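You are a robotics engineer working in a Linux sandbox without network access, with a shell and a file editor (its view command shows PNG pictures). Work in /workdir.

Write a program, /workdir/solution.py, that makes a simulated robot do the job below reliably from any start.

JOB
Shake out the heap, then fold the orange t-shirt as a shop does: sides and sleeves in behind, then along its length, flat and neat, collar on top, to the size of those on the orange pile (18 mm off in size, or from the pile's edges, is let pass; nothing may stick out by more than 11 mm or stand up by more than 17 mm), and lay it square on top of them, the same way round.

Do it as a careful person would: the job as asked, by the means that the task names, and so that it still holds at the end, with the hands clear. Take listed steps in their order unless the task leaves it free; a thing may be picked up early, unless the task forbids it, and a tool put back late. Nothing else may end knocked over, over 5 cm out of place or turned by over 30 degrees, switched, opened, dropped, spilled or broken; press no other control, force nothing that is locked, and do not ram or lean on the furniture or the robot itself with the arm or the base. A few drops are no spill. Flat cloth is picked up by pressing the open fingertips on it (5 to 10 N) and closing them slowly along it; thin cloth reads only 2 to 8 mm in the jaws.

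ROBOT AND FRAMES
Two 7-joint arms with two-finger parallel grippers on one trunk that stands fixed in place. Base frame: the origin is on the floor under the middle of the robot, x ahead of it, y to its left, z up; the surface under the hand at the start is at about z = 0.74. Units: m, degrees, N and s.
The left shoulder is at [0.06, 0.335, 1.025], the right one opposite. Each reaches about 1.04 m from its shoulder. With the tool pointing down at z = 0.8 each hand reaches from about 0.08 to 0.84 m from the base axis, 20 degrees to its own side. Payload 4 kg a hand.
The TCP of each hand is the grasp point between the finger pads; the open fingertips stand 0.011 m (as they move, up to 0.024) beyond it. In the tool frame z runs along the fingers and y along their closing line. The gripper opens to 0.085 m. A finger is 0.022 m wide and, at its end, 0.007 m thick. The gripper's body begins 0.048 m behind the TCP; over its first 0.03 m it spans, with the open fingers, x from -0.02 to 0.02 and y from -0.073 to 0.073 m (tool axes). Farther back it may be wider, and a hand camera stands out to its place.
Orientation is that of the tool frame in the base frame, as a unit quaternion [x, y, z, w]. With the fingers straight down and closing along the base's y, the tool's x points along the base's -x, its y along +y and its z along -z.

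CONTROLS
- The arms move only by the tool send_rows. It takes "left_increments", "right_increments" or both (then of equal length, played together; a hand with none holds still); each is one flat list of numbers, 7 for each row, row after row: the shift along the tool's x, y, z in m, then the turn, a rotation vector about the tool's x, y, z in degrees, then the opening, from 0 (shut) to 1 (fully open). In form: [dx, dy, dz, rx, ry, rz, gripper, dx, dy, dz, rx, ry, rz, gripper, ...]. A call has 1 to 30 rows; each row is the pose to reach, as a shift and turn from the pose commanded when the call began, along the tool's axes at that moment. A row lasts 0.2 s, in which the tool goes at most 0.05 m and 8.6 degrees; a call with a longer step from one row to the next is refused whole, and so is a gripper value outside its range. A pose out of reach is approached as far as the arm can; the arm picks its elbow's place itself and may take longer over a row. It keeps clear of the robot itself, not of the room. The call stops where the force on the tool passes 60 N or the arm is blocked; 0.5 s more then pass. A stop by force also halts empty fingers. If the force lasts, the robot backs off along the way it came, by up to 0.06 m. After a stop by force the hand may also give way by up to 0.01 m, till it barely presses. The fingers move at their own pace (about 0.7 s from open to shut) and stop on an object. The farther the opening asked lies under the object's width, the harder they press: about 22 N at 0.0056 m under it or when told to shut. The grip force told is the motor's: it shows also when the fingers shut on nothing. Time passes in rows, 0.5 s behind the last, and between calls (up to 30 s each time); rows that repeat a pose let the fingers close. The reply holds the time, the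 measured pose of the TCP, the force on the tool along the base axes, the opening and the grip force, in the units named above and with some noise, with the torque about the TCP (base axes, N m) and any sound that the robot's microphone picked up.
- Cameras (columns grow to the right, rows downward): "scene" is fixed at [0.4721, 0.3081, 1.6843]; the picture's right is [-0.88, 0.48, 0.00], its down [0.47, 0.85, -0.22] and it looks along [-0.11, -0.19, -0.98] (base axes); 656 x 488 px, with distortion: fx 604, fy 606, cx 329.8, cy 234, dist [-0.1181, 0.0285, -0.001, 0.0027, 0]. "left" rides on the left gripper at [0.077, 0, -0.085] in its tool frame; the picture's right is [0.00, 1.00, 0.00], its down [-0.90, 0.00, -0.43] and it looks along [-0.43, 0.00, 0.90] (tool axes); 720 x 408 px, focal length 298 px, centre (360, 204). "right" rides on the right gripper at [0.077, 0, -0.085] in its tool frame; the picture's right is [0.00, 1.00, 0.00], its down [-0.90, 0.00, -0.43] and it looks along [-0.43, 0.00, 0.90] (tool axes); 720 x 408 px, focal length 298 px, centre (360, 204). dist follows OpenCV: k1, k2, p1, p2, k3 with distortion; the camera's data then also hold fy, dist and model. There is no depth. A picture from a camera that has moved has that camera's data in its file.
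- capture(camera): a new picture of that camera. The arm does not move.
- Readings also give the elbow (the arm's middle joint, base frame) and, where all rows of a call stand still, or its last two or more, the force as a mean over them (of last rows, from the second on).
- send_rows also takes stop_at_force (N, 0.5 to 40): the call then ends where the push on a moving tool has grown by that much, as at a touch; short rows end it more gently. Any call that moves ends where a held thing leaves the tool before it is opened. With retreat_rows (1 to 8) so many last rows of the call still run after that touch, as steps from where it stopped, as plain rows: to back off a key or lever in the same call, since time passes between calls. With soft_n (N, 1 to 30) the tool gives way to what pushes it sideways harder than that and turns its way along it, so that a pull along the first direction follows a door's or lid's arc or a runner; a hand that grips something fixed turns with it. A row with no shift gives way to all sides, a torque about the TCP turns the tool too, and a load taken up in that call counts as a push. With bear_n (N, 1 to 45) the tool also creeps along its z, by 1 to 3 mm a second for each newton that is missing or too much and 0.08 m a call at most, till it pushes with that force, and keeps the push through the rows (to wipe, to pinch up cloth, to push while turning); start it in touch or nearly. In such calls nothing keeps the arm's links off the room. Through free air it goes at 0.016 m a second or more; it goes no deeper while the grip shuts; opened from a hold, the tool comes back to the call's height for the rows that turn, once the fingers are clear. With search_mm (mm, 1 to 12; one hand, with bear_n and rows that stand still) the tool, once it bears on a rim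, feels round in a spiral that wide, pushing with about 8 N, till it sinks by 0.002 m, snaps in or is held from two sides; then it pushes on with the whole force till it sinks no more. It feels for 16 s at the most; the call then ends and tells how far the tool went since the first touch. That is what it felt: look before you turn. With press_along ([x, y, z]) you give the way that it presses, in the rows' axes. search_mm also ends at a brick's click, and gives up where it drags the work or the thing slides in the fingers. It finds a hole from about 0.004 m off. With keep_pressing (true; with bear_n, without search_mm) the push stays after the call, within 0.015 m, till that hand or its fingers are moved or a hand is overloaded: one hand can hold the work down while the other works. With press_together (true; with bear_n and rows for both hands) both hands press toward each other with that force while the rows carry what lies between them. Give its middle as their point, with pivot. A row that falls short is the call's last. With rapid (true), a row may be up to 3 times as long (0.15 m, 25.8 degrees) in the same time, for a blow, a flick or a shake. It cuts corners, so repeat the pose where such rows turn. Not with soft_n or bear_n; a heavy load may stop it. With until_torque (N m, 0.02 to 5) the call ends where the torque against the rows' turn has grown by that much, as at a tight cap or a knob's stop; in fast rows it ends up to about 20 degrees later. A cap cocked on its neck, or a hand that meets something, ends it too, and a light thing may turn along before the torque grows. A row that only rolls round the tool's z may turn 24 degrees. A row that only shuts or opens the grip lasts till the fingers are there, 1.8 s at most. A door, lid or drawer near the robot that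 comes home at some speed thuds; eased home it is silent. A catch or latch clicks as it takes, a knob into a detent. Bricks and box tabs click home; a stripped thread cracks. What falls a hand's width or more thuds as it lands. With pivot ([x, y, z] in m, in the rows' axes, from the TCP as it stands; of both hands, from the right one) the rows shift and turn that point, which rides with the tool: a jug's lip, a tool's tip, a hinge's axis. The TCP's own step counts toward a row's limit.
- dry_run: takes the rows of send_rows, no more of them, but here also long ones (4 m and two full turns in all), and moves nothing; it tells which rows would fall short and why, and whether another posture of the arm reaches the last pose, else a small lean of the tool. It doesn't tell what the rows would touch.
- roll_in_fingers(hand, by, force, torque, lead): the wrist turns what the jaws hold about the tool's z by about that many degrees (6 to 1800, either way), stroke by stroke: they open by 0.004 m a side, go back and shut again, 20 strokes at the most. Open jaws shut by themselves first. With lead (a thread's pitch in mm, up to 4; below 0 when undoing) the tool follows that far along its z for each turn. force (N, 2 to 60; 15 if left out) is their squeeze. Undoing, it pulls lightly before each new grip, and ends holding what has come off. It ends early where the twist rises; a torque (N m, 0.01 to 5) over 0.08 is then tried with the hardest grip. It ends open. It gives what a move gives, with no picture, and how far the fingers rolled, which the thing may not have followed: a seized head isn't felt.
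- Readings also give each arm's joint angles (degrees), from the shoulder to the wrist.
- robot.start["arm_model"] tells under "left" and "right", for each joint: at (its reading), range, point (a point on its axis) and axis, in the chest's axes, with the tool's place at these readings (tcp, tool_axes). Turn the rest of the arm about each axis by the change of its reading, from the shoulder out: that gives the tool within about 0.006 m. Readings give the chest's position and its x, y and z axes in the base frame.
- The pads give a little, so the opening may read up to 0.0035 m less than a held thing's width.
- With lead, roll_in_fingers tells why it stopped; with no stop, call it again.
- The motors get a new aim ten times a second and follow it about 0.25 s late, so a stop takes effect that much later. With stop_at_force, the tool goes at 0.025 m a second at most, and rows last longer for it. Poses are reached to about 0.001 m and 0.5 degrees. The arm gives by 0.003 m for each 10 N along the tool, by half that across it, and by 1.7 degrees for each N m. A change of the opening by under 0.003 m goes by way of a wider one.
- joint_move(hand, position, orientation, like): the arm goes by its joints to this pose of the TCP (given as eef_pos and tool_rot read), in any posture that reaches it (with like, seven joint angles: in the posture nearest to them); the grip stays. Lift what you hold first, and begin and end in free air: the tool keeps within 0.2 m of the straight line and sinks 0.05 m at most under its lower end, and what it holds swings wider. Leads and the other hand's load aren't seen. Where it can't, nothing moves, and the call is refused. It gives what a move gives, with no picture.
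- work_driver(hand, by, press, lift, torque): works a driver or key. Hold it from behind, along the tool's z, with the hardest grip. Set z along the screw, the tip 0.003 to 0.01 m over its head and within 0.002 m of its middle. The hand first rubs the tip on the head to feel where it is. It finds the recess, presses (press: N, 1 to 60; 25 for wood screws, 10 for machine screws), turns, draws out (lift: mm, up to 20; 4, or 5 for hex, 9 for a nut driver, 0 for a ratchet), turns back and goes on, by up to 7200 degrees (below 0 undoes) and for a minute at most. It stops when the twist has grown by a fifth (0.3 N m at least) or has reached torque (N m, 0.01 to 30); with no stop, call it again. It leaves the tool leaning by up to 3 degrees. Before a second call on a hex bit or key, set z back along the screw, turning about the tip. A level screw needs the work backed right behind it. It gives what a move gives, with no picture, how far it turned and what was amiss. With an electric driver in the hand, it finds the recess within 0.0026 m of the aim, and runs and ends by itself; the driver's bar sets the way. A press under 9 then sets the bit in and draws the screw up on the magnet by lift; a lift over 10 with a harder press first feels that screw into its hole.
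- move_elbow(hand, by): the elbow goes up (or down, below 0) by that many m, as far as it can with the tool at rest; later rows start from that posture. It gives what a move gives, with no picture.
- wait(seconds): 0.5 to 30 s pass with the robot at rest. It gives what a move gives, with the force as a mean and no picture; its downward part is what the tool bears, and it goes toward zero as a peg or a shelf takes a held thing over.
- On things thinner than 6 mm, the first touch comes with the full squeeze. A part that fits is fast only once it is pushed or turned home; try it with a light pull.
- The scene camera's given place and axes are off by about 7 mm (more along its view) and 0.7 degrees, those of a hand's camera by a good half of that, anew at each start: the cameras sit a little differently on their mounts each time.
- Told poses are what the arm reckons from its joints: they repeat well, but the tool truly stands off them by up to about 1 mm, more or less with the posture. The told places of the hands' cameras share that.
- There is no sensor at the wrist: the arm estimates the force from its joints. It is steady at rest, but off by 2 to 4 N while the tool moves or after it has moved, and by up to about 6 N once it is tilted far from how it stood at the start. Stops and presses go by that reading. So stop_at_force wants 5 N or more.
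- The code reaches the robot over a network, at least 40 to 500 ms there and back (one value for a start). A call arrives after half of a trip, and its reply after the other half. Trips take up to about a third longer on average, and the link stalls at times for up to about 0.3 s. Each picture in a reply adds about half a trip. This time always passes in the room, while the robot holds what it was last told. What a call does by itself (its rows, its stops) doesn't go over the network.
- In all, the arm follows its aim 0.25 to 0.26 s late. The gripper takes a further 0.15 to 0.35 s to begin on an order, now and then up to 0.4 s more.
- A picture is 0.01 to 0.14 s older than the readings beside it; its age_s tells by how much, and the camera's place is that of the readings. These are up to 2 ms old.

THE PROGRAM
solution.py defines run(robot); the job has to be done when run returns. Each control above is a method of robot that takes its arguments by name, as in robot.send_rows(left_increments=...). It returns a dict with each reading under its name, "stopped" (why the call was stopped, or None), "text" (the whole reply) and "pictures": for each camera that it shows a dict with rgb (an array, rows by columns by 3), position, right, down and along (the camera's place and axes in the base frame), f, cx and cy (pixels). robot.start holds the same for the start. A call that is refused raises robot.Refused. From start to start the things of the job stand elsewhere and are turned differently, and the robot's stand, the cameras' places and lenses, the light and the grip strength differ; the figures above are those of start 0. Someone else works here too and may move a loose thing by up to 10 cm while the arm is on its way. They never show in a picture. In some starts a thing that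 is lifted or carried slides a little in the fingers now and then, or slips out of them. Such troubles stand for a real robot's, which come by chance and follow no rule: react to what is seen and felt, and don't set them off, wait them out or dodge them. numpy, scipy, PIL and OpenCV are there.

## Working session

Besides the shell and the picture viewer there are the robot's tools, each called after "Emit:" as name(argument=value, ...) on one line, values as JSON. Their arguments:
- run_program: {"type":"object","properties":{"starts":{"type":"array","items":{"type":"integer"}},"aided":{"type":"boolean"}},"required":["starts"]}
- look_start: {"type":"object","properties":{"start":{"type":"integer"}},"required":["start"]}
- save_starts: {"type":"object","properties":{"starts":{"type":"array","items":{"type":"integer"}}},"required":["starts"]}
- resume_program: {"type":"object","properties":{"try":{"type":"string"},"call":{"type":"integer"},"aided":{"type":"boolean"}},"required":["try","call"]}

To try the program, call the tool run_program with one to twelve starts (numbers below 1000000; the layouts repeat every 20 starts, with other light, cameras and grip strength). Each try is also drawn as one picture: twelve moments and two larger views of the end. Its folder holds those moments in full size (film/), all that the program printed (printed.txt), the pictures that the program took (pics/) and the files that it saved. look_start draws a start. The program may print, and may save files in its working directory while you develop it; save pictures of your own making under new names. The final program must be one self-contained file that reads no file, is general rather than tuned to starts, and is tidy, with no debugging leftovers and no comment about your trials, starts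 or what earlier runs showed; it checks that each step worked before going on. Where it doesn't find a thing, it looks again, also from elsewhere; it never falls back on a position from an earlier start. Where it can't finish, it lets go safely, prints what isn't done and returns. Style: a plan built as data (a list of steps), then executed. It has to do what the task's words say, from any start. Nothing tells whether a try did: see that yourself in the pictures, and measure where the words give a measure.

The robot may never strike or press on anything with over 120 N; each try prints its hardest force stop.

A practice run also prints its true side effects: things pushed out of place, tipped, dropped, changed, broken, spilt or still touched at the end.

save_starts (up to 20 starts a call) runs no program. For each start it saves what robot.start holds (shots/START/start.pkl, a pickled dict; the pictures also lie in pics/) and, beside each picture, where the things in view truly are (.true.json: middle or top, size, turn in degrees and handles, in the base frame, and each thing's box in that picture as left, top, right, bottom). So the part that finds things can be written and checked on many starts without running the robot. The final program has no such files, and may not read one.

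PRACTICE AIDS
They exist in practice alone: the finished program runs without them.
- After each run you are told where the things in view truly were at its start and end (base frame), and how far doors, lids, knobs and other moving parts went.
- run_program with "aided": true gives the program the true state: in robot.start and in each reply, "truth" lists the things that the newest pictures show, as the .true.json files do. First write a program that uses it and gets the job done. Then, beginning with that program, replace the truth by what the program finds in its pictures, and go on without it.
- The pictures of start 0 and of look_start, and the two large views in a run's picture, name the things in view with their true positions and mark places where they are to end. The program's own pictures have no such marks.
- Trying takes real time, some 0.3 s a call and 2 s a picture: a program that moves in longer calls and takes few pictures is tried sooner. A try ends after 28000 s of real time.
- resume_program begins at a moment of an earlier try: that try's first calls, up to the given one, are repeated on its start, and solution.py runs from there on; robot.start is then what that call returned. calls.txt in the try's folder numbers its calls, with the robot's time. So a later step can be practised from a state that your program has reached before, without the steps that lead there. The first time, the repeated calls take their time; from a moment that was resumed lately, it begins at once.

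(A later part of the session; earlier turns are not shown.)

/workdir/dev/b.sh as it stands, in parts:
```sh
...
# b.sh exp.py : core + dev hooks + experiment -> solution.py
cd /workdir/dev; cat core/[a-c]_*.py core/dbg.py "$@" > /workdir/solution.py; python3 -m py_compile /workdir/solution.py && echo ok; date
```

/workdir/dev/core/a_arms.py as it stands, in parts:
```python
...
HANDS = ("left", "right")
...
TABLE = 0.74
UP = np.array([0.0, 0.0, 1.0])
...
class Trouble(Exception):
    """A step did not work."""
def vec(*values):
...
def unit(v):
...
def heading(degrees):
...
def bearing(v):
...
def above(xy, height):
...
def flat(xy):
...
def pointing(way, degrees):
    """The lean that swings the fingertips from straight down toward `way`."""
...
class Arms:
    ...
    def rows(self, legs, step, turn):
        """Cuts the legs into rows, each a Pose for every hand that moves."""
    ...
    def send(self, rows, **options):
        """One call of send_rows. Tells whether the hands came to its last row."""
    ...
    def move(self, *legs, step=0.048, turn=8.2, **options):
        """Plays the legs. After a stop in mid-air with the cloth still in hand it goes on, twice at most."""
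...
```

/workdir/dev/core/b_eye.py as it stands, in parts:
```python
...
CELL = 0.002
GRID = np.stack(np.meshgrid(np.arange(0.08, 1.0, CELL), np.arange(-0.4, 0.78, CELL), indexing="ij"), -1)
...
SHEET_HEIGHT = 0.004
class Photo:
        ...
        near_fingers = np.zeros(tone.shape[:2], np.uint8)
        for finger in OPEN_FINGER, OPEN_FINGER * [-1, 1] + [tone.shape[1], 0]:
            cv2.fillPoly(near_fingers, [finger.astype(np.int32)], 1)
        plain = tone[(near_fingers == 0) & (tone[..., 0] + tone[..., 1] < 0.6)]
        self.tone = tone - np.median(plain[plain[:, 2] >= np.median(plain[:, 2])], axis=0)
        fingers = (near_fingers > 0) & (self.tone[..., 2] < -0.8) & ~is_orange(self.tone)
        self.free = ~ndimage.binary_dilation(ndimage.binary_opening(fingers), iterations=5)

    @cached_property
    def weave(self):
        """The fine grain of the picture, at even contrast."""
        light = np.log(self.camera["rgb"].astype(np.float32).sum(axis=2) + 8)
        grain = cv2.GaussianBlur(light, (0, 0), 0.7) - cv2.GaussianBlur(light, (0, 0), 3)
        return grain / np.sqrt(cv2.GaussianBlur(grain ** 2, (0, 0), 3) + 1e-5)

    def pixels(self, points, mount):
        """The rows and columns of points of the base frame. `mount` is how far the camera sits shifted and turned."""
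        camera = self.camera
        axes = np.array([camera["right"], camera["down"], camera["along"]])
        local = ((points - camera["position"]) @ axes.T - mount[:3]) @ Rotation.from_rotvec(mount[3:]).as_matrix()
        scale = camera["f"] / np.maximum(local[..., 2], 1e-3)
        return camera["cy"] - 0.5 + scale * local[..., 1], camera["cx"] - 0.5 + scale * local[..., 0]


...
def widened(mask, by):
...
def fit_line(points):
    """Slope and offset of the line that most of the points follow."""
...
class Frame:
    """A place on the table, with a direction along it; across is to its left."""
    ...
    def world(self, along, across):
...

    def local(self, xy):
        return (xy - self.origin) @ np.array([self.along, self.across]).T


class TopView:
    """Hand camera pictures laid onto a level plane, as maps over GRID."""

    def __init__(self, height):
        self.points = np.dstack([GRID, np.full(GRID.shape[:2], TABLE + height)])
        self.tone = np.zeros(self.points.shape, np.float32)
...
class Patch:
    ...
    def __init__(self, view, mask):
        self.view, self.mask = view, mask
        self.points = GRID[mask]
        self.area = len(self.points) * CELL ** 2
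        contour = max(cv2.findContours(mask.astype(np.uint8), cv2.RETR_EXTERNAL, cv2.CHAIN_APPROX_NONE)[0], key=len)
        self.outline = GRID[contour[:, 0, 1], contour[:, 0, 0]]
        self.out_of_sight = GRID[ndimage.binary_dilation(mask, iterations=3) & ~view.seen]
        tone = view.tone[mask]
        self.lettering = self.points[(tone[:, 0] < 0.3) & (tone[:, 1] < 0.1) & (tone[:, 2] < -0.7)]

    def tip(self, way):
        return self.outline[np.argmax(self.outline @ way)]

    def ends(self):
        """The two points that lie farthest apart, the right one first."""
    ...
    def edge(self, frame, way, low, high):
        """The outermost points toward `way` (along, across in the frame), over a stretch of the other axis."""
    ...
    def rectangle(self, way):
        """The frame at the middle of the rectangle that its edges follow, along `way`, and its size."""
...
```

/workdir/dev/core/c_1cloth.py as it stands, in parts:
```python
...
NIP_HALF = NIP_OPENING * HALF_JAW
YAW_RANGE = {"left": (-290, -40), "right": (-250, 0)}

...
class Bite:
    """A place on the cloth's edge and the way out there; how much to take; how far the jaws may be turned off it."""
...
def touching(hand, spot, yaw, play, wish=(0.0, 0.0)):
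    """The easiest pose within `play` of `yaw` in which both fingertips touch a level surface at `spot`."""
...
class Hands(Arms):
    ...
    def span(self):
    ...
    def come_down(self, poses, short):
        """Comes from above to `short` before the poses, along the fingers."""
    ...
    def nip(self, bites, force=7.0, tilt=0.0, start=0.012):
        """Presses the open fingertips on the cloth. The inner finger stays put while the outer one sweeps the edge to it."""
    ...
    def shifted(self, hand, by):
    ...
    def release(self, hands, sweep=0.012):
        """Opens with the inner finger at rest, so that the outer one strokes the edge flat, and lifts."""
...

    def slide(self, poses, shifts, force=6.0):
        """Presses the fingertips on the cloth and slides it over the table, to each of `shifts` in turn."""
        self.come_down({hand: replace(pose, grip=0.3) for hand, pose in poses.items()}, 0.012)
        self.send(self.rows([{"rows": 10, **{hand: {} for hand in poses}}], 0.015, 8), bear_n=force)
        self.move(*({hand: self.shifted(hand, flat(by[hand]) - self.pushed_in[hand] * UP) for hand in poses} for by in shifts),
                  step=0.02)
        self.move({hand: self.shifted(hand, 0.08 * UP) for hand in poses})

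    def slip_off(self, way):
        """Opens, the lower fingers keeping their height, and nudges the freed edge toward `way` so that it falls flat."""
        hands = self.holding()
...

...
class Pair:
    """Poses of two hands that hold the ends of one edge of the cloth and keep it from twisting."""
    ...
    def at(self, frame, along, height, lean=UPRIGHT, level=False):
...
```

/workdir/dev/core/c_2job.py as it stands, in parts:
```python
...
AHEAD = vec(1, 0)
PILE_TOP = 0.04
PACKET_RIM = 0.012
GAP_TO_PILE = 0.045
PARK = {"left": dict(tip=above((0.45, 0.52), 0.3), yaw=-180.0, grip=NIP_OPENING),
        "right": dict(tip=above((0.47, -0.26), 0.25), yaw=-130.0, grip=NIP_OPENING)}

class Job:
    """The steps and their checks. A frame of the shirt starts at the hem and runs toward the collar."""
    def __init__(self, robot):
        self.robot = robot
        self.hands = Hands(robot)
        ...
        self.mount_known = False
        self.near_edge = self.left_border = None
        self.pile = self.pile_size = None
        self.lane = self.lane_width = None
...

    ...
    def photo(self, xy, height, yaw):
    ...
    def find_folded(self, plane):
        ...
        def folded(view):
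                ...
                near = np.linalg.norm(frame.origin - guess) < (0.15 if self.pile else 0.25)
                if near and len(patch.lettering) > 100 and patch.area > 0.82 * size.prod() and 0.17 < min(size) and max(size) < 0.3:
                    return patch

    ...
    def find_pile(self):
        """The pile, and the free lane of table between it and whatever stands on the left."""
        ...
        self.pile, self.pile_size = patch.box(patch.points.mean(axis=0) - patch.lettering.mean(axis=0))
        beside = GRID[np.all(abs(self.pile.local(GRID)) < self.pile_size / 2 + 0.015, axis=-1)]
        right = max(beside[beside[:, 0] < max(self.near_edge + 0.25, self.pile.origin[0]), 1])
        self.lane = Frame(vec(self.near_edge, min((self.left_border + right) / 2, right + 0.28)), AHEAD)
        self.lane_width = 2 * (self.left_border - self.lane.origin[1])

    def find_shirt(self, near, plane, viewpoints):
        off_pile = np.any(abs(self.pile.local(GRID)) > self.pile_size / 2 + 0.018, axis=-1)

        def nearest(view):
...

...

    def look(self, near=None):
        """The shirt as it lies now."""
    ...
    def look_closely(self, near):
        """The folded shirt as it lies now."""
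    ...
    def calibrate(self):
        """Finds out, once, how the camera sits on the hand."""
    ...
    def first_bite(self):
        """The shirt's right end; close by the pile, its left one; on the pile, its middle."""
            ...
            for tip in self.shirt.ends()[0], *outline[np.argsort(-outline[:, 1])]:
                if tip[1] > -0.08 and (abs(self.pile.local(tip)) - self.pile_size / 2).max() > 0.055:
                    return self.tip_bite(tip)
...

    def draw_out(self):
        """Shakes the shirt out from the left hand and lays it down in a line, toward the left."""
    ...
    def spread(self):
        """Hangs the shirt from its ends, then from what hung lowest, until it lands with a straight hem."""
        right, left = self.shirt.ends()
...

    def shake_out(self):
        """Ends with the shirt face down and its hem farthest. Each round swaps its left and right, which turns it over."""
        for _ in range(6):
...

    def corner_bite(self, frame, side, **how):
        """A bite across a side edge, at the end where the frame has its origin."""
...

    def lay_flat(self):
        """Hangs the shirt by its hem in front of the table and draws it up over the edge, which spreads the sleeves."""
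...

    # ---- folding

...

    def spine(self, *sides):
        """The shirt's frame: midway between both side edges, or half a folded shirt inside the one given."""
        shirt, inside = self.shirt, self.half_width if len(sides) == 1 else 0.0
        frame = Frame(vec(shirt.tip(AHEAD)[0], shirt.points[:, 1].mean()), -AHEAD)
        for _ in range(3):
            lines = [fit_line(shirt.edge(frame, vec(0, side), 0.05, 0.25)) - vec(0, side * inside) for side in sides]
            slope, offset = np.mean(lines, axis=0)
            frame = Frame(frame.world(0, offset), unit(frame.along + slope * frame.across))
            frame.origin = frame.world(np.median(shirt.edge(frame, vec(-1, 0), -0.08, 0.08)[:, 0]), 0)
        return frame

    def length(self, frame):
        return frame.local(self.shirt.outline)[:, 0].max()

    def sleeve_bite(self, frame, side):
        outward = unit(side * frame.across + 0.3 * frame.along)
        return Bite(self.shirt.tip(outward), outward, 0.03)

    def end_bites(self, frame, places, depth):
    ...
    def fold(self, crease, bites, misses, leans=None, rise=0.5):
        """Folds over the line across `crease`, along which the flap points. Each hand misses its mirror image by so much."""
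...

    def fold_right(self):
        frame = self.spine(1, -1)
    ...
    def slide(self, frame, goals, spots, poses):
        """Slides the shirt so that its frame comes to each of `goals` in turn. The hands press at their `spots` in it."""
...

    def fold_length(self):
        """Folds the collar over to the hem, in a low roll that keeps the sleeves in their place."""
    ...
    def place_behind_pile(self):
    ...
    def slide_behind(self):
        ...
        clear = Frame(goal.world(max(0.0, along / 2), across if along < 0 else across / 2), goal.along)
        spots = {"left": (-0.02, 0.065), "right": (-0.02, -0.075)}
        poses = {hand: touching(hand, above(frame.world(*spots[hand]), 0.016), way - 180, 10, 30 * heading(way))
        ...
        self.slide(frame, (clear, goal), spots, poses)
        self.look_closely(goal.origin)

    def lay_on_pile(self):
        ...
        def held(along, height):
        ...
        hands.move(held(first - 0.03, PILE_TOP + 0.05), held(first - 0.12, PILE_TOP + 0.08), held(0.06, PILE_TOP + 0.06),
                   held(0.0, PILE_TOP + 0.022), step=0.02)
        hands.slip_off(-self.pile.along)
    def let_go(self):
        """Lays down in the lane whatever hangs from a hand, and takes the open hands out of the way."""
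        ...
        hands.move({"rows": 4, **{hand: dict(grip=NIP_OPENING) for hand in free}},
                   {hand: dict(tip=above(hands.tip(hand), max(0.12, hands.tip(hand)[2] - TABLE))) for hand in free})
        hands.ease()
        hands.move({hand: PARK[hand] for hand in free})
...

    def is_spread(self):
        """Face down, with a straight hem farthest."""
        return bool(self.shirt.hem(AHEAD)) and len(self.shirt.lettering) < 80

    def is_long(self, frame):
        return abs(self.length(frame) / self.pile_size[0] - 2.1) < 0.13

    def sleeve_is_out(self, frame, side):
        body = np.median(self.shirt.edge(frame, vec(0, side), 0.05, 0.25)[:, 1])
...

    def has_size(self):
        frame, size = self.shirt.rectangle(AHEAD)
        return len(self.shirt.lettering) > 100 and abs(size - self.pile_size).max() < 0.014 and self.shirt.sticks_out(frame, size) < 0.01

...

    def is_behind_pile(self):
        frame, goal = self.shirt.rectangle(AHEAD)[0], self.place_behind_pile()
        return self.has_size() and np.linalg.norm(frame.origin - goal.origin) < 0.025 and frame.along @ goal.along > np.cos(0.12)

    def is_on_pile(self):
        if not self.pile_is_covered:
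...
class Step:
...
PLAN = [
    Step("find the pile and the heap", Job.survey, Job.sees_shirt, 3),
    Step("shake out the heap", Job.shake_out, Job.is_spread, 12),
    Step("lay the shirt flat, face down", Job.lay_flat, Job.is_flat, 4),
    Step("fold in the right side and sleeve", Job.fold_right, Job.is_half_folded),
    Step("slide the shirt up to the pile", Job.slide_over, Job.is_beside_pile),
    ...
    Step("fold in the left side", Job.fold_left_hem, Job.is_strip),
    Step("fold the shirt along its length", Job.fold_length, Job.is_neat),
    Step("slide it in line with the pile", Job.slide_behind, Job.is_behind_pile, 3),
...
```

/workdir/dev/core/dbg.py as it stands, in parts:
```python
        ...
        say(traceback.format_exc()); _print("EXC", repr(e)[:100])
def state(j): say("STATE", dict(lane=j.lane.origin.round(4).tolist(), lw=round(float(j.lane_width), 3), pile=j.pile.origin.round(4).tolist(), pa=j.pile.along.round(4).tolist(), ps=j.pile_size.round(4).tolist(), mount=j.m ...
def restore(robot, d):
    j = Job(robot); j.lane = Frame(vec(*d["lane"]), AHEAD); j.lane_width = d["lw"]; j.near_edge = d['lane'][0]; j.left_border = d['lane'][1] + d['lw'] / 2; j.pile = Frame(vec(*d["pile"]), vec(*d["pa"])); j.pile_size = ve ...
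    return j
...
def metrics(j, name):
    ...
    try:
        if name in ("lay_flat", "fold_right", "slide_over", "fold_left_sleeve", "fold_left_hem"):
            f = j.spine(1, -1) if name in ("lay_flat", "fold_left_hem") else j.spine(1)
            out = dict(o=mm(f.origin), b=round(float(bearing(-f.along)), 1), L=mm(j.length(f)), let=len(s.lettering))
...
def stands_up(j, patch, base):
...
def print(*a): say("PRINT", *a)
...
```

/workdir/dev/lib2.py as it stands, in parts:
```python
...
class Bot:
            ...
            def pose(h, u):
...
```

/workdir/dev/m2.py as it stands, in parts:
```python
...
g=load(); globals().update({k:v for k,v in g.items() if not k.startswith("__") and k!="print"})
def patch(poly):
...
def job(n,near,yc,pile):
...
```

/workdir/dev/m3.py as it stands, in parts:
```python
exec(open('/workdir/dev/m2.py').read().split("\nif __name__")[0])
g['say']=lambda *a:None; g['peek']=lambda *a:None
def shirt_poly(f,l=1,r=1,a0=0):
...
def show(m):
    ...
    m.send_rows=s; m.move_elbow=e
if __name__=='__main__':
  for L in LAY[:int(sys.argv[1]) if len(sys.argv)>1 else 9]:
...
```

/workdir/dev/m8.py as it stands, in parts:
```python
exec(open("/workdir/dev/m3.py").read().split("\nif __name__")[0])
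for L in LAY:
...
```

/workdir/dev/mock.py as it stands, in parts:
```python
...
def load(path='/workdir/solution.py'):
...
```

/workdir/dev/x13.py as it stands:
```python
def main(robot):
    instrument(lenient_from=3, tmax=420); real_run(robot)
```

View /workdir/tmp/a.jpg

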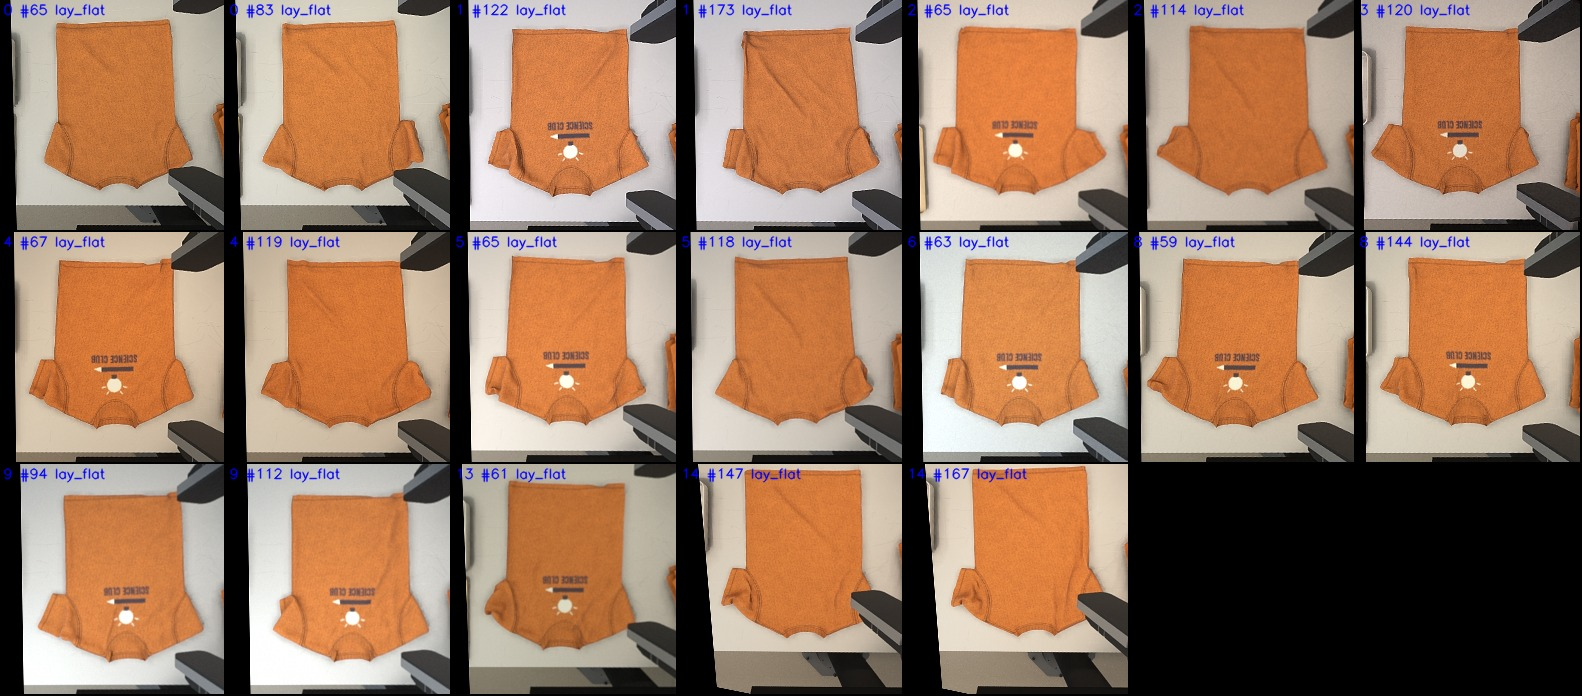

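```bash
cd /workdir; for s in 0 1 2 4 5 9; do grep -h "slide/slide\|slide/come" runs/050_start$s/log.txt | cut -c1-170 | head -4; done; python3 - <<'E'
import json,glob
for s in range(20):
    t=json.load(open(glob.glob(f'/workdir/shots/{s}/pics/*scene*.true.json')[0]))
    t=t if isinstance(t,list) else t.get('things',t)
    seen={}
    for f in glob.glob(f'/workdir/shots/{s}/pics/*.true.json'):
        t=json.load(open(f)); t=t if isinstance(t,list) else t.get('things',t)
        for x in t:
            if 'shirt' not in x['name']: seen[x['name']+str(x.get('middle'))]=x
    print(s,[(x['name'],x.get('middle') or x.get('top'),x.get('size')) for x in seen.values()])
E
```

```text
#93 r928 t240 slide/slide/come_down L[0.738, 0.264, 0.78] w25.9 F1 R[0.406, 0.241, 0.778] w25.9 F1 
#94 r959 t243 slide_over/slide/slide L[0.741, 0.263, 0.77] w25.9 F4 R[0.406, 0.25, 0.769] w25.6 F5 
#95 r983 t245 slide_over/slide/slide L[0.726, 0.13, 0.77] w26.5 F5 R[0.39, 0.134, 0.769] w25.6 F5 
#96 r994 t247 slide_over/slide/slide L[0.726, 0.13, 0.848] w25.9 F1 R[0.39, 0.132, 0.846] w25.2 F1 
#181 r2424 t458 slide/slide/come_down L[0.72, 0.244, 0.779] w26.0 F3 R[0.39, 0.225, 0.778] w25.2 F2 
#182 r2441 t460 slide_over/slide/slide L[0.727, 0.244, 0.769] w26.0 F6 R[0.39, 0.23, 0.77] w25.2 F5 
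#183 r2457 t463 slide_over/slide/slide L[0.725, 0.118, 0.768] w26.0 F9 R[0.388, 0.118, 0.77] w25.2 F4 
#184 r2464 t464 slide_over/slide/slide L[0.723, 0.117, 0.842] w26.0 F3 R[0.388, 0.117, 0.847] w25.2 F2 
#124 r1709 t346 slide/slide/come_down L[0.714, 0.247, 0.779] w25.2 F2 R[0.384, 0.243, 0.777] w26.5 F2 
#125 r1733 t349 slide_over/slide/slide L[0.72, 0.247, 0.77] w25.2 F7 R[0.385, 0.248, 0.77] w26.5 F5 
#126 r1755 t352 slide_over/slide/slide L[0.723, 0.118, 0.77] w25.2 F3 R[0.389, 0.119, 0.77] w26.5 F4 
#127 r1764 t353 slide_over/slide/slide L[0.722, 0.118, 0.847] w25.2 F2 R[0.389, 0.117, 0.847] w26.5 F2 
#129 r1610 t354 slide/slide/come_down L[0.714, 0.25, 0.779] w25.5 F1 R[0.386, 0.233, 0.779] w25.2 F3 
#130 r1628 t357 slide_over/slide/slide L[0.718, 0.25, 0.77] w25.5 F6 R[0.386, 0.239, 0.77] w25.5 F4 
#131 r1648 t360 slide_over/slide/slide L[0.722, 0.105, 0.77] w25.5 F3 R[0.39, 0.106, 0.77] w25.5 F2 
#132 r1659 t361 slide_over/slide/slide L[0.722, 0.105, 0.846] w25.5 F2 R[0.39, 0.107, 0.85] w25.2 F2 
#128 r1562 t322 slide/slide/come_down L[0.718, 0.259, 0.78] w25.6 F2 R[0.39, 0.24, 0.781] w25.3 F2 
#129 r1578 t325 slide_over/slide/slide L[0.721, 0.26, 0.771] w25.6 F2 R[0.389, 0.245, 0.772] w25.3 F2 
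#130 r1602 t328 slide_over/slide/slide L[0.722, 0.117, 0.77] w25.6 F2 R[0.391, 0.119, 0.772] w25.3 F1 
#131 r1607 t329 slide_over/slide/slide L[0.722, 0.118, 0.85] w25.6 F1 R[0.391, 0.119, 0.852] w25.3 F1 
#122 r1273 t301 slide/slide/come_down L[0.707, 0.236, 0.781] w26.0 F2 R[0.379, 0.228, 0.779] w25.2 F1 
#123 r1293 t304 slide_over/slide/slide L[0.713, 0.236, 0.769] w26.0 F6 R[0.379, 0.235, 0.77] w25.2 F5 
#124 r1321 t306 slide_over/slide/slide L[0.726, 0.097, 0.769] w26.5 F5 R[0.391, 0.1, 0.769] w25.2 F5 
#125 r1331 t307 slide_over/slide/slide L[0.724, 0.094, 0.845] w26.0 F2 R[0.391, 0.098, 0.847] w25.2 F2 
0 []
1 []
2 [('grey school sock', None, None), ('sock tray', None, [0.35, 0.255, 0.012]), ('pink wiping cloth', None, None)]
3 [('pink wiping cloth', None, None), ('grey school sock', None, None), ('washing tray', None, [0.355, 0.21, 0.035]), ('sock tray', None, [0.35, 0.255, 0.012]), ('blue wiping cloth', None, None)]
4 [('grey school sock', None, None), ('sock tray', None, [0.35, 0.255, 0.012]), ('pink wiping cloth', None, None)]
5 []
6 [('pink wiping cloth', None, None), ('grey school sock', None, None), ('washing tray', None, [0.355, 0.21, 0.035]), ('sock tray', None, [0.35, 0.255, 0.012]), ('blue wiping cloth', None, None)]
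7 [('pink wiping cloth', None, None), ('grey school sock', None, None), ('sock tray', None, [0.35, 0.255, 0.012]), ('washing tray', None, [0.355, 0.21, 0.035])]
8 [('pink wiping cloth', None, None), ('grey school sock', None, None), ('sock tray', None, [0.35, 0.255, 0.012]), ('washing tray', None, [0.355, 0.21, 0.035])]
9 [('pink wiping cloth', None, None), ('grey school sock', None, None), ('washing tray', None, [0.355, 0.21, 0.035]), ('sock tray', None, [0.35, 0.255, 0.012]), ('blue wiping cloth', None, None)]
10 [('grey school sock', None, None), ('pink wiping cloth', None, None), ('sock tray', None, [0.35, 0.255, 0.012]), ('washing tray', None, [0.355, 0.21, 0.035]), ('blue wiping cloth', None, None)]
11 [('pink wiping cloth', None, None), ('grey school sock', None, None), ('sock tray', None, [0.35, 0.255, 0.012]), ('washing tray', None, [0.355, 0.21, 0.035])]
12 [('grey school sock', None, None), ('sock tray', None, [0.35, 0.255, 0.012]), ('pink wiping cloth', None, None)]
13 []
14 [('pink wiping cloth', None, None), ('grey school sock', None, None), ('sock tray', None, [0.35, 0.255, 0.012]), ('washing tray', None, [0.355, 0.21, 0.035]), ('blue wiping cloth', None, None)]
15 [('pink wiping cloth', None, None)]
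16 [('pink wiping cloth', None, None), ('grey school sock', None, None), ('washing tray', None, [0.355, 0.21, 0.035]), ('sock tray', None, [0.35, 0.255, 0.012]), ('blue wiping cloth', None, None)]
17 [('grey school sock', None, None), ('pink wiping cloth', None, None), ('sock tray', None, [0.35, 0.255, 0.012]), ('washing tray', None, [0.355, 0.21, 0.035]), ('blue wiping cloth', None, None)]
18 []
19 []
```

```bash
cd /workdir/dev; cp -r core core_v2; python3 - <<'E'
import re
def sub(path, old, new, n=1):
    t=open(path).read(); assert t.count(old)>=1, (path, old[:60]); open(path,'w').write(t.replace(old,new) if n==0 else t.replace(old,new,n))
def cut(path, start, end, new):
    t=open(path).read(); i=t.index(start); k=t.index(end,i); open(path,'w').write(t[:i]+new+t[k:])
B='core/b_eye.py'; C='core/c_1cloth.py'; J='core/c_2job.py'
cut(B,"        tone = view.tone[mask]\n","    def tip(self, way):",'''
    @cached_property
    def lettering(self):
        """The dark part of the print on the chest."""
        inner = ~widened(~self.mask, 0.008)
        hue, light = self.view.tone[inner][:, :2].sum(axis=1), self.view.tone[inner][:, 2]
        return GRID[inner][(hue < 0.6 * np.median(hue)) & (light < np.median(light) - 0.3)]

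    def shows_print(self):
        return len(self.lettering) > 200

''')
sub(C,'"right": (-250, 0)}','"right": (-275, 0)}')
cut(C,"    def slide(self, poses","    def slip_off",'''    def slide(self, path, force=11.0):
        """Presses the fingertips on the cloth in the first poses of `path` and slides it over the table through the others."""
        first, *others = ({hand: replace(pose, grip=0.3) for hand, pose in poses.items()} for poses in path)
        self.come_down(first, 0.008)
        self.send(self.rows([{"rows": 10, **{hand: {} for hand in first}}], 0.015, 8), bear_n=force)
        off = {hand: self.tip(hand) - pose.tip - self.pushed_in[hand] * UP for hand, pose in first.items()}
        self.move(*({hand: vars(replace(pose, tip=pose.tip + off[hand])) for hand, pose in poses.items()} for poses in others),
                  step=0.02, turn=4)
        self.move({hand: self.shifted(hand, 0.08 * UP) for hand in first})

''')
sub(J,"near and len(patch.lettering) > 100 and","near and patch.shows_print() and")
sub(J,"return len(self.shirt.lettering) > 100 and abs","return self.shirt.shows_print() and abs")
sub(J,"        self.near_edge = self.left_border = None\n","        self.near_edge = self.left_border = self.right_border = None\n")
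sub(J,"""        right = max(beside[beside[:, 0] < max(self.near_edge + 0.25, self.pile.origin[0]), 1])
        self.lane = Frame(vec(self.near_edge, min((self.left_border + right) / 2, right + 0.28)), AHEAD)
""","""        self.right_border = max(beside[beside[:, 0] < max(self.near_edge + 0.25, self.pile.origin[0]), 1])
        self.lane = Frame(vec(self.near_edge, min((self.left_border + self.right_border) / 2, self.right_border + 0.28)), AHEAD)
""")
cut(J,'        """Ends with the shirt face down and its hem farthest.',"    def corner_bite",'''        """Ends with the shirt spread out and its hem farthest."""
        for _ in range(6):
            self.hands.nip({"left": self.first_bite()})
            self.draw_out()
            right, left = self.look().ends()
            if np.linalg.norm(left - right) > 0.47 and self.spread():
                return self.calibrate()

''')
cut(J,"    def lay_flat(self):","    # ---- folding",'''    def hang_by_hem(self, way):
        """Takes both corners of the hem, which lies toward `way`, and lifts the shirt over the lane."""
        hands, found = self.hands, self.shirt.hem(way)
        if not found:
            raise Trouble("the hem does not lie straight")
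        hem, yaw = found[0], bearing(-found[0].along) - 180
        hands.nip({hand: self.corner_bite(hem, side, play=10, yaw=yaw) for hand, side in zip(HANDS, (-1, 1))}, force=10, tilt=8)
        pair = Pair(hands, hands.span() + 0.005)
        hands.move({hand: dict(tip=hands.tip(hand) + 0.1 * UP + 0.08 * flat(hem.along)) for hand in HANDS},
                   pair.at(Frame(self.lane.world(0.2, 0), unit(way + AHEAD)), 0, 0.33), pair.at(self.lane, 0.1, 0.53))
        return pair

    def lay_flat(self, way=AHEAD):
        """Hangs the shirt by its hem in front of the table and draws it up over the edge, which spreads the sleeves."""
        hands, pair, back = self.hands, self.hang_by_hem(way), pointing(-AHEAD, 15)
        track = Frame(vec(self.near_edge, self.right_border + 0.24), AHEAD)
        end = max(0.53, 0.76 - self.near_edge)
        hands.move(pair.at(track, -0.04, 0.53), {"rows": 5})
        hands.move(pair.at(track, -0.08, 0.46), pair.at(track, -0.08, 0.22, back), pair.at(track, 0.05, 0.18, back),
                   pair.at(track, 0.16, 0.1), pair.at(track, 0.27, 0.07),
                   pair.at(track, end - 0.1, 0.04, level=True), pair.at(track, end, 0.006, level=True))
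        hands.release(HANDS)
        self.look()

    def turn_face_down(self):
        """Swaps the hem's corners between the hands: a quarter turn in the air, down on its face, and a quarter turn again."""
        if not self.shirt.shows_print():
            return
        hands, pair = self.hands, self.hang_by_hem(AHEAD)
        x, right = self.near_edge + 0.25, self.place_beside_pile().origin[1] - self.half_width
        stations = (self.left_border - 0.15, 60, 0.48), (self.left_border - 0.17, 75, 0.33), (right + 0.16, 100, 0.12), (right + 0.03, 100, 0.012)
        hands.move(*(pair.at(Frame(vec(x, y), heading(turn)), 0, height) for y, turn, height in stations))
        hands.release(HANDS)
        self.look()
        self.lay_flat(heading(-80))

''')
cut(J,"    def spine(self, *sides):","    def length(self",'''    def spine(self, *sides):
        """The shirt's frame: midway between both side edges, or half a folded shirt inside the one given."""
        shirt, inside = self.shirt, self.half_width if len(sides) == 1 else 0.0
        frame = Frame(shirt.points.mean(axis=0), -heading(SLANT / 2))
        frame.origin = frame.world(frame.local(shirt.outline)[:, 0].min(), 0)
        for _ in range(4):
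            lines = [fit_line(shirt.edge(frame, vec(0, side), 0.05, 0.25)) - vec(0, side * inside) for side in sides]
            slope, offset = np.mean(lines, axis=0)
            frame = Frame(frame.world(0, offset), unit(frame.along + slope * frame.across))
            frame.origin = frame.world(np.median(shirt.edge(frame, vec(-1, 0), -0.08, 0.08)[:, 0]), 0)
        return frame

''')
sub(J,"""    def sleeve_bite(self, frame, side):
        outward = unit(side * frame.across + 0.3 * frame.along)
        return Bite(self.shirt.tip(outward), outward, 0.03)
""","""    def sleeve_bite(self, frame, side):
        outward = unit(side * frame.across + 0.3 * frame.along)
        return Bite(self.shirt.tip(outward), outward, 0.03)
""")
cut(J,"    def fold_right(self):","    def fold_length(self):",'''    def slide(self, frame, goals, spots, height=SHEET_HEIGHT):
        """Slides the shirt so that its frame comes to each of `goals` in turn.

        Each hand presses at a spot of that frame, leaning toward a bearing that it has in the last goal.
        """
        def poses(place):
            turn = (bearing(place.along) - bearing(goals[-1].along) + 180) % 360 - 180
            return {hand: touching(hand, above(place.world(*spot), height), way + turn - 180, 5, 20 * heading(way + turn))
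                    for hand, (spot, way) in spots.items()}

        self.hands.slide([poses(place) for place in (frame, *goals)])

    def slide_left(self):
        """Slides the shirt to the left, so that the right sleeve trails out flat."""
        frame = self.spine(1, -1)
        goal = Frame(vec(frame.origin[0], min(frame.origin[1] + 0.1, self.left_border - 0.2)), frame.along)
        self.slide(frame, [goal], {"left": ((0.06, -0.12), 0), "right": ((0.37, -0.11), 70)})
        self.look()

    def fold_right(self):
        frame = self.spine(1, -1)
        out = frame.across
        bites = {"left": self.corner_bite(frame, 1, depth=0.02), "right": self.sleeve_bite(frame, 1)}
        leans = {"left": pointing(AHEAD + 1.2 * out, 35), "right": pointing(-out, 15)}
        self.fold(Frame(frame.world(0, self.half_width), out), bites, {"left": (0.0, 0), "right": (0.018, 0)}, leans)
        self.look()

    def place_beside_pile(self, slant=0.0):
        """The frame of the shirt when it lies with its right crease just clear of the pile."""
        frame = Frame(vec(max(0.78, self.near_edge + 0.53), 0.6), -heading(slant))
        crease = np.array([frame.world(along, self.half_width) for along in np.linspace(0, 2.1 * self.pile_size[0], 20)])
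        shift = next(shift for shift in np.arange(0, 0.6, CELL) if self.gap_to_pile(crease - (0, shift)).min() < 0.04 or shift > 0.5)
        return Frame(frame.origin - (0, shift), frame.along)

    def slide_aslant(self):
        """Slides the collar end toward the right hand, so that it can take the left sleeve, which trails out flat."""
        frame, goal = self.spine(1), self.place_beside_pile(SLANT)
        self.slide(frame, [frame.halfway(goal), goal], {"left": ((0.06, 0.06), 10), "right": ((0.39, 0.07), 80)})
        self.look()

    def fold_left(self):
        frame = self.spine(1)
        out = -frame.across
        bites = {"left": self.corner_bite(frame, -1, depth=0.02), "right": self.sleeve_bite(frame, -1)}
        leans = {"left": pointing(1.2 * out - frame.along, 35), "right": pointing(0.6 * out - frame.along, 30)}
        self.fold(Frame(frame.world(0, -self.half_width), out), bites, {"left": (0.0, 0), "right": (0.018, 0)}, leans)
        self.look()

    def slide_straight(self):
        """Slides the strip alongside the pile, where both hands reach both of its ends."""
        frame, goal = self.spine(1, -1), self.place_beside_pile()
        self.slide(frame, [frame.halfway(goal), goal], {"left": ((0.05, 0.05), -10), "right": ((0.42, 0.03), 50)}, PACKET_RIM)
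        self.look(goal.world(0.25, 0))

''')
cut(J,'        spots = {"left": (-0.02, 0.065)','        self.look_closely(goal.origin)','''        self.slide(frame, [clear, goal], {"left": ((-0.02, 0.065), -35), "right": ((-0.02, -0.075), 30)}, 0.016)
''')
sub(J,"held(0.0, PILE_TOP + 0.022), step","held(-0.008, PILE_TOP + 0.022), step")
sub(J,"""                   {hand: dict(tip=above(hands.tip(hand), max(0.12, hands.tip(hand)[2] - TABLE))) for hand in free})
""","""                   {hand: hands.shifted(hand, max(0.0, TABLE + 0.12 - hands.tip(hand)[2]) * UP) for hand in free})
""")
sub(J,"GAP_TO_PILE = 0.045\n","GAP_TO_PILE = 0.045\nSLANT = 30.0\n")
sub(J,"""    def find_shirt(self, near, plane, viewpoints):
        off_pile = np.any(abs(self.pile.local(GRID)) > self.pile_size / 2 + 0.018, axis=-1)
""","""    def gap_to_pile(self, points):
        return (abs(self.pile.local(points)) - self.pile_size / 2).max(axis=-1)

    def find_shirt(self, near, plane, viewpoints):
        off_pile = self.gap_to_pile(GRID) > 0.018
""")
sub(J,"beside = GRID[np.all(abs(self.pile.local(GRID)) < self.pile_size / 2 + 0.015, axis=-1)]","beside = GRID[self.gap_to_pile(GRID) < 0.015]")
sub(J,"(abs(self.pile.local(tip)) - self.pile_size / 2).max() > 0.055","self.gap_to_pile(tip) > 0.055")
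sub(B,"""    def local(self, xy):
        return (xy - self.origin) @ np.array([self.along, self.across]).T
""","""    def local(self, xy):
        return (xy - self.origin) @ np.array([self.along, self.across]).T

    def halfway(self, other):
        return Frame((self.origin + other.origin) / 2, unit(self.along + other.along))

    def is_near(self, other, distance, degrees):
        return np.linalg.norm(self.origin - other.origin) < distance and self.along @ other.along > np.cos(np.radians(degrees))
""")
cut(J,"    def is_spread(self):","    def is_long",'''    def is_spread(self):
        return bool(self.shirt.hem(AHEAD))

''')
cut(J,"    def sleeve_is_out","    def has_size",'''    def sleeve_reach(self, frame, side):
        body = np.median(self.shirt.edge(frame, vec(0, side), 0.05, 0.25)[:, 1])
        return side * (frame.local(self.shirt.tip(side * frame.across))[1] - body)

    def crease_is_true(self, frame, side):
        crease = side * self.shirt.edge(frame, vec(0, side), 0.02, self.length(frame) - 0.06)[:, 1]
        return abs(crease - self.half_width).max() < 0.012

    def is_flat(self):
        return self.is_spread() and self.is_long(self.spine(1, -1))

    def is_face_down(self):
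        return self.is_flat() and not self.shirt.shows_print()

    def has_right_sleeve_out(self):
        return self.is_face_down() and self.sleeve_reach(self.spine(1, -1), 1) > 0.065

    def is_half_folded(self):
        frame = self.spine(1)
        return self.is_long(frame) and self.crease_is_true(frame, 1) and self.sleeve_reach(frame, -1) > 0.02

    def lies_aslant(self):
        frame = self.spine(1)
        return self.is_half_folded() and frame.is_near(self.place_beside_pile(SLANT), 0.03, 7) and self.sleeve_reach(frame, -1) > 0.065

    def is_strip(self):
        frame = self.spine(1, -1)
        return self.is_long(frame) and self.crease_is_true(frame, 1) and self.crease_is_true(frame, -1)

    def lies_straight(self):
        return self.is_strip() and self.spine(1, -1).is_near(self.place_beside_pile(), 0.03, 7)

''')
cut(J,"    def is_behind_pile","    def is_on_pile",'''    def is_behind_pile(self):
        return self.has_size() and self.shirt.rectangle(AHEAD)[0].is_near(self.place_behind_pile(), 0.025, 7)

''')
cut(J,'    Step("lay the shirt flat','    Step("fold the shirt along','''    Step("lay the shirt flat", Job.lay_flat, Job.is_flat, 3),
    Step("turn it face down", Job.turn_face_down, Job.is_face_down),
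    Step("smooth out the right sleeve", Job.slide_left, Job.has_right_sleeve_out),
    Step("fold in the right side and sleeve", Job.fold_right, Job.is_half_folded),
    Step("smooth out the left sleeve", Job.slide_aslant, Job.lies_aslant),
    Step("fold in the left side and sleeve", Job.fold_left, Job.is_strip),
    Step("slide the shirt alongside the pile", Job.slide_straight, Job.lies_straight),
''')
D='core/dbg.py'
sub(D,'("lay_flat", "fold_right", "slide_over", "fold_left_sleeve", "fold_left_hem")','("lay_flat", "turn_face_down", "slide_left", "fold_right", "slide_aslant", "fold_left", "slide_straight")')
sub(D,'("lay_flat", "fold_left_hem")','("lay_flat", "turn_face_down", "slide_left", "fold_left", "slide_straight")')
sub(D,"j.near_edge = d['lane'][0];","j.near_edge = d['lane'][0]; j.right_border = d.get('rb', 0.07);")
sub(D,"dict(lane=j.lane","dict(rb=round(float(j.right_border), 3), lane=j.lane")
E
cat > m9.py <<'E'
exec(open("/workdir/dev/m3.py").read().split("\nif __name__")[0])
LAY=((1,.205,.635,(.37,-.07,3)),(14,.305,.585,(.543,-.087,6)),(5,.205,.635,(.414,-.054,27)),(3,.205,.635,(.393,-.039,-9)),(2,.205,.635,(.54,-.03,20)),(4,.205,.635,(.50,-.09,-9)),(0,.255,.635,(.448,-.059,22)))
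def rect(f,a=.12,c=.107): return patch([f.world(-a,-c),f.world(a,-c),f.world(a,c),f.world(-a,c)])
g['relief']=lambda *a: np.zeros(5)
def mkjob(L):
    m,j=job(*L); j.near_edge=L[1]; j.left_border=L[2]; j.mount_known=True
    def ff(plane):
        j.photo(j.pile.origin+(0,.06),.44,-180); p=rect(j.pile,.116,.104); p.lettering=j.pile.world(-.08,0)[None]; return p
    j.find_folded=ff; j.find_pile(); return m,j
if __name__=='__main__':
  for L in (LAY if len(sys.argv)<2 or sys.argv[1]=='a' else [LAY[int(sys.argv[1])]]):
    m,j=mkjob(L); W=j.lane.world
    if len(sys.argv)>2: show(m)
    f0=Frame(W(.5,0),heading(183)); f=Frame(vec(L[1]+max(.53,.76-L[1])+.014,j.right_border+.24),heading(181)); f1=Frame(vec(f.origin[0],min(f.origin[1]+.1,L[2]-.2)),f.along); f2=j.place_beside_pile(SLANT); f3=j.place_beside_pile()
    ft=Frame(vec(L[1]+.25,f3.origin[1]-.105+.02),heading(100))
    print('--',L,'rb',j.right_border.round(3),'aslant',f2.origin.round(3),'straight',f3.origin.round(3))
    st=iter([shirt_poly(f0),shirt_poly(f),shirt_poly(ft),shirt_poly(f),shirt_poly(f1),shirt_poly(f1,0,1),shirt_poly(f2,0,1),shirt_poly(f2,0,0),shirt_poly(f3,0,0),rect(Frame(f3.world(.12,0),AHEAD)),rect(j.place_behind_pile())])
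    def fs(near,plane,vps):
        for v in vps[:2 if plane<.01 else 1]: j.photo(*v)
        j.sighting=next(st); j.sighting.lettering=np.zeros((300,2)); return j.sighting
    j.find_shirt=fs; j.look()
    for name,do,check in [(p.name,p.do,p.check) for p in PLAN[2:]]:
        try: do(j); check(j)
        except Trouble as e: print(name,'TROUBLE',e)
        if do is Job.fold_length: j.stands_up(j.shirt,0)
    j.let_go(); print(m.t)
E
sh b.sh x13.py; python3 m9.py
```

```text
ok
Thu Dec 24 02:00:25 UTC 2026
call 1 photo/find_pile {'left j2': (-0.8,)}
-- (1, 0.205, 0.635, (0.37, -0.07, 3)) rb 0.054 aslant [0.78  0.418] straight [0.78 0.19]
call 15 turn_face_down {'left j7': (-171.443,)}
call 45 come_down/nip/fold {'arms': (-0.036, 'upper', 'fore')}
call 57 come_down/nip/fold {'arms': (0.049, 'wrist', 'cam')}
call 58 nip/fold/fold_length {'arms': (0.044, 'wrist', 'cam')}
call 67 come_down/slide/slide {'arms': (0.043, 'cam', 'cam')}
call 76 slip_off/lay_on_pile {'arms': (0.042, 'wrist', 'cam')}
call 77 photo/is_on_pile {'left j5': (-160.822,)}
243.7999999999999
-- (14, 0.305, 0.585, (0.543, -0.087, 6)) rb 0.034 aslant [0.835 0.392] straight [0.835 0.178]
call 7 lay_flat {'left j2': (-19.354,)}
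call 10 photo/look/lay_flat {'right wall': (-0.402,)}
call 19 come_down/nip/hang_by_hem {'left j4': (12.849,)}
call 33 come_down/nip/fold {'arms': (0.041, 'fore', 'fore')}
call 45 come_down/nip/fold {'arms': (-0.009, 'upper', 'wrist')}
call 57 come_down/nip/fold {'arms': (0.05, 'wrist', 'cam')}
call 67 come_down/slide/slide {'arms': (0.043, 'cam', 'cam')}
242.3999999999999
call 1 photo/find_pile {'left j2': (-19.903,), 'left j3': (-118.012,)}
-- (5, 0.205, 0.635, (0.414, -0.054, 27)) rb 0.1 aslant [0.78  0.444] straight [0.78  0.244]
call 8 lay_flat {'arms': (0.028, 'upper', 'wrist')}
call 16 release/turn_face_down {'left j7': (-171.494,)}
call 22 lay_flat/turn_face_down {'left j6': (120.687,)}
call 33 come_down/nip/fold {'arms': (0.049, 'upper', 'fore')}
call 45 come_down/nip/fold {'arms': (-0.051, 'upper', 'fore')}
call 58 nip/fold/fold_length {'arms': (0.048, 'wrist', 'cam')}
call 67 come_down/slide/slide {'arms': (0.048, 'cam', 'wrist')}
246.29999999999987
-- (3, 0.205, 0.635, (0.393, -0.039, -9)) rb 0.1 aslant [0.78  0.448] straight [0.78  0.232]
call 6 hang_by_hem/lay_flat {'left j2': (-6.913,)}
call 7 lay_flat {'arms': (0.043, 'upper', 'wrist')}
call 8 lay_flat {'arms': (0.005, 'upper', 'wrist')}
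call 15 turn_face_down {'left j7': (-183.549,)}
call 23 lay_flat/turn_face_down {'arms': (0.042, 'upper', 'wrist')}
call 33 come_down/nip/fold {'arms': (0.035, 'upper', 'fore')}
call 39 come_down/slide/slide {'arms': (0.046, 'upper', 'fore')}
call 45 come_down/nip/fold {'arms': (-0.042, 'upper', 'fore')}
call 58 nip/fold/fold_length {'arms': (0.048, 'wrist', 'cam')}
call 67 come_down/slide/slide {'arms': (0.043, 'cam', 'cam')}
241.7999999999998
call 1 photo/find_pile {'left j2': (-0.105,)}
-- (2, 0.205, 0.635, (0.54, -0.03, 20)) rb 0.098 aslant [0.78  0.416] straight [0.78  0.262]
call 16 release/turn_face_down {'left j7': (-171.255,)}
call 23 lay_flat/turn_face_down {'arms': (0.034, 'upper', 'wrist')}
call 33 come_down/nip/fold {'arms': (0.035, 'upper', 'fore')}
call 39 come_down/slide/slide {'arms': (0.047, 'upper', 'fore')}
call 45 come_down/nip/fold {'arms': (-0.034, 'upper', 'fore')}
call 58 nip/fold/fold_length {'arms': (0.049, 'wrist', 'cam')}
call 67 come_down/slide/slide {'arms': (0.048, 'cam', 'cam')}
call 75 lay_on_pile {'right wall': (-0.406,)}
243.59999999999985
call 1 photo/find_pile {'left j2': (-0.467,)}
-- (4, 0.205, 0.635, (0.5, -0.09, -9)) rb 0.048 aslant [0.78 0.41] straight [0.78 0.18]
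call 16 release/turn_face_down {'left j7': (-169.246,)}
call 23 lay_flat/turn_face_down {'arms': (0.023, 'upper', 'wrist')}
call 45 come_down/nip/fold {'arms': (-0.032, 'upper', 'fore')}
call 57 come_down/nip/fold {'arms': (0.049, 'wrist', 'cam')}
call 58 nip/fold/fold_length {'arms': (0.044, 'wrist', 'cam')}
call 67 come_down/slide/slide {'arms': (0.043, 'cam', 'cam')}
call 71 photo/look_closely/slide_behind {'arms': (0.046, 'wrist', 'cam')}
238.99999999999986
-- (0, 0.255, 0.635, (0.448, -0.059, 22)) rb 0.092 aslant [0.785 0.42 ] straight [0.785 0.234]
call 6 hang_by_hem/lay_flat {'left j2': (-1.318,)}
call 10 photo/look/lay_flat {'right wall': (-0.391,)}
call 33 come_down/nip/fold {'arms': (0.033, 'upper', 'fore')}
call 45 come_down/nip/fold {'arms': (-0.041, 'upper', 'fore')}
call 58 nip/fold/fold_length {'arms': (0.048, 'wrist', 'cam')}
call 67 come_down/slide/slide {'arms': (0.049, 'cam', 'cam')}
240.09999999999988
```

```bash
cd /workdir/dev; cat > m10.py <<'E'
exec(open("/workdir/dev/m9.py").read().split("\nif __name__")[0])
from multiprocessing import Pool
def trial(a):
    L,sl,hx=a
    m,j=mkjob(L); m.quiet=True; g['SLANT']=sl
    def pbp(slant=0.0):
        frame = Frame(vec(hx if slant else max(0.78, j.near_edge + 0.53), 0.6), -heading(slant))
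        crease = np.array([frame.world(along, j.half_width) for along in np.linspace(0, 2.0 * j.pile_size[0], 20)])
        shift = next(shift for shift in np.arange(0, 0.6, CELL) if j.gap_to_pile(crease - (0, shift)).min() < 0.035 or shift > 0.5)
        return Frame(frame.origin - (0, shift), frame.along)
    f2=pbp(sl); j.sighting=shirt_poly(f2,0,1); j.look=lambda *a:None
    j.photo(j.lane.world(.3,.06),.56,-90); m.warn=[]
    poses={}
    cd=j.hands.come_down
    def come(p,s): poses.update(p); cd(p,s)
    j.hands.come_down=come
    try: j.fold_left()
    except Trouble as e: return str(e)[:30]
    arms=min([w['arms'][1] for w in m.warn if 'arms' in w]+[.05]); oth={k for w in m.warn for k in w if k!='arms'}
    p=poses['right']; return f"y{f2.origin[1]:.2f} m{arms:.3f} l{np.degrees(p.lean.magnitude()):.0f} sk{(p.yaw+180-sl)%180:.0f}{''.join(oth)}"
if __name__=='__main__':
    combos=[(sl,hx) for sl in (30,36,42) for hx in (.82,.86,.90)]
    with Pool(8) as P: R=P.map(trial,[(L,sl,hx) for sl,hx in combos for L in LAY[:5]])
    for k,c in enumerate(combos): print(c,' | '.join(R[5*k:5*k+5]))
E
nproc; time python3 m10.py 2>&1 | grep -v "^call"
```

```text
2
(30, 0.82) y0.41 m-0.017 l26 sk17 | y0.37 m-0.018 l21 sk17 | y0.46 m-0.024 l38 sk17left j2left j3 | y0.42 m0.001 l30 sk17 | y0.42 m-0.013 l29 sk17
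(30, 0.86) y0.41 m0.006 l30 sk17 | y0.38 m0.001 l25 sk17 | y0.43 m-0.001 l33 sk17left j2left j3 | y0.42 m0.020 l31 sk17 | y0.44 m0.009 l36 sk17
(30, 0.9) y0.10 m0.050 l5 sk17 | y0.38 m0.017 l28 sk17 | y0.35 m0.029 l23 sk17left j2left j3 | y0.41 m0.042 l33 sk17 | y0.45 m0.034 l42 sk17
(36, 0.82) y0.44 m0.006 l24 sk17 | y0.41 m0.003 l19 sk17 | y0.47 m-0.001 l28 sk17left j2left j3 | y0.45 m0.023 l25 sk17 | y0.47 m0.009 l29 sk17
(36, 0.86) y0.10 m0.050 l5 sk17 | y0.42 m0.023 l23 sk17 | y0.39 m0.033 l18 sk17left j2left j3 | y0.45 m0.047 l27 sk17 | y0.48 m0.029 l34 sk17
(36, 0.9) y0.10 m0.050 l5 sk17 | y0.42 m0.040 l26 sk17 | y0.31 m0.050 l9 sk17left j2left j3 | y0.10 m0.050 l5 sk17 | y0.50 m0.050 l41 sk17
(42, 0.82) y0.10 m0.050 l5 sk17right wall | y0.45 m0.028 l18 sk17 | y0.42 m0.041 l13 sk17left j2left j3 | y0.48 m0.050 l22 sk17 | y0.52 m0.033 l28 sk17
(42, 0.86) y0.10 m0.050 l5 sk17 | y0.45 m0.047 l22 sk17 | y0.34 m0.050 l6 sk17left j2left j3 | y0.10 m0.050 l5 sk17 | y0.53 m0.050 l34 sk17
(42, 0.9) y0.10 m0.050 l5 sk17 | y0.46 m0.050 l25 sk17 | y0.10 m0.050 l5 sk17left j2left j3 | y0.10 m0.050 l5 sk17 | y0.55 m0.050 l41 sk17
real	0m9.779s
user	0m18.292s
sys	0m0.642s
```

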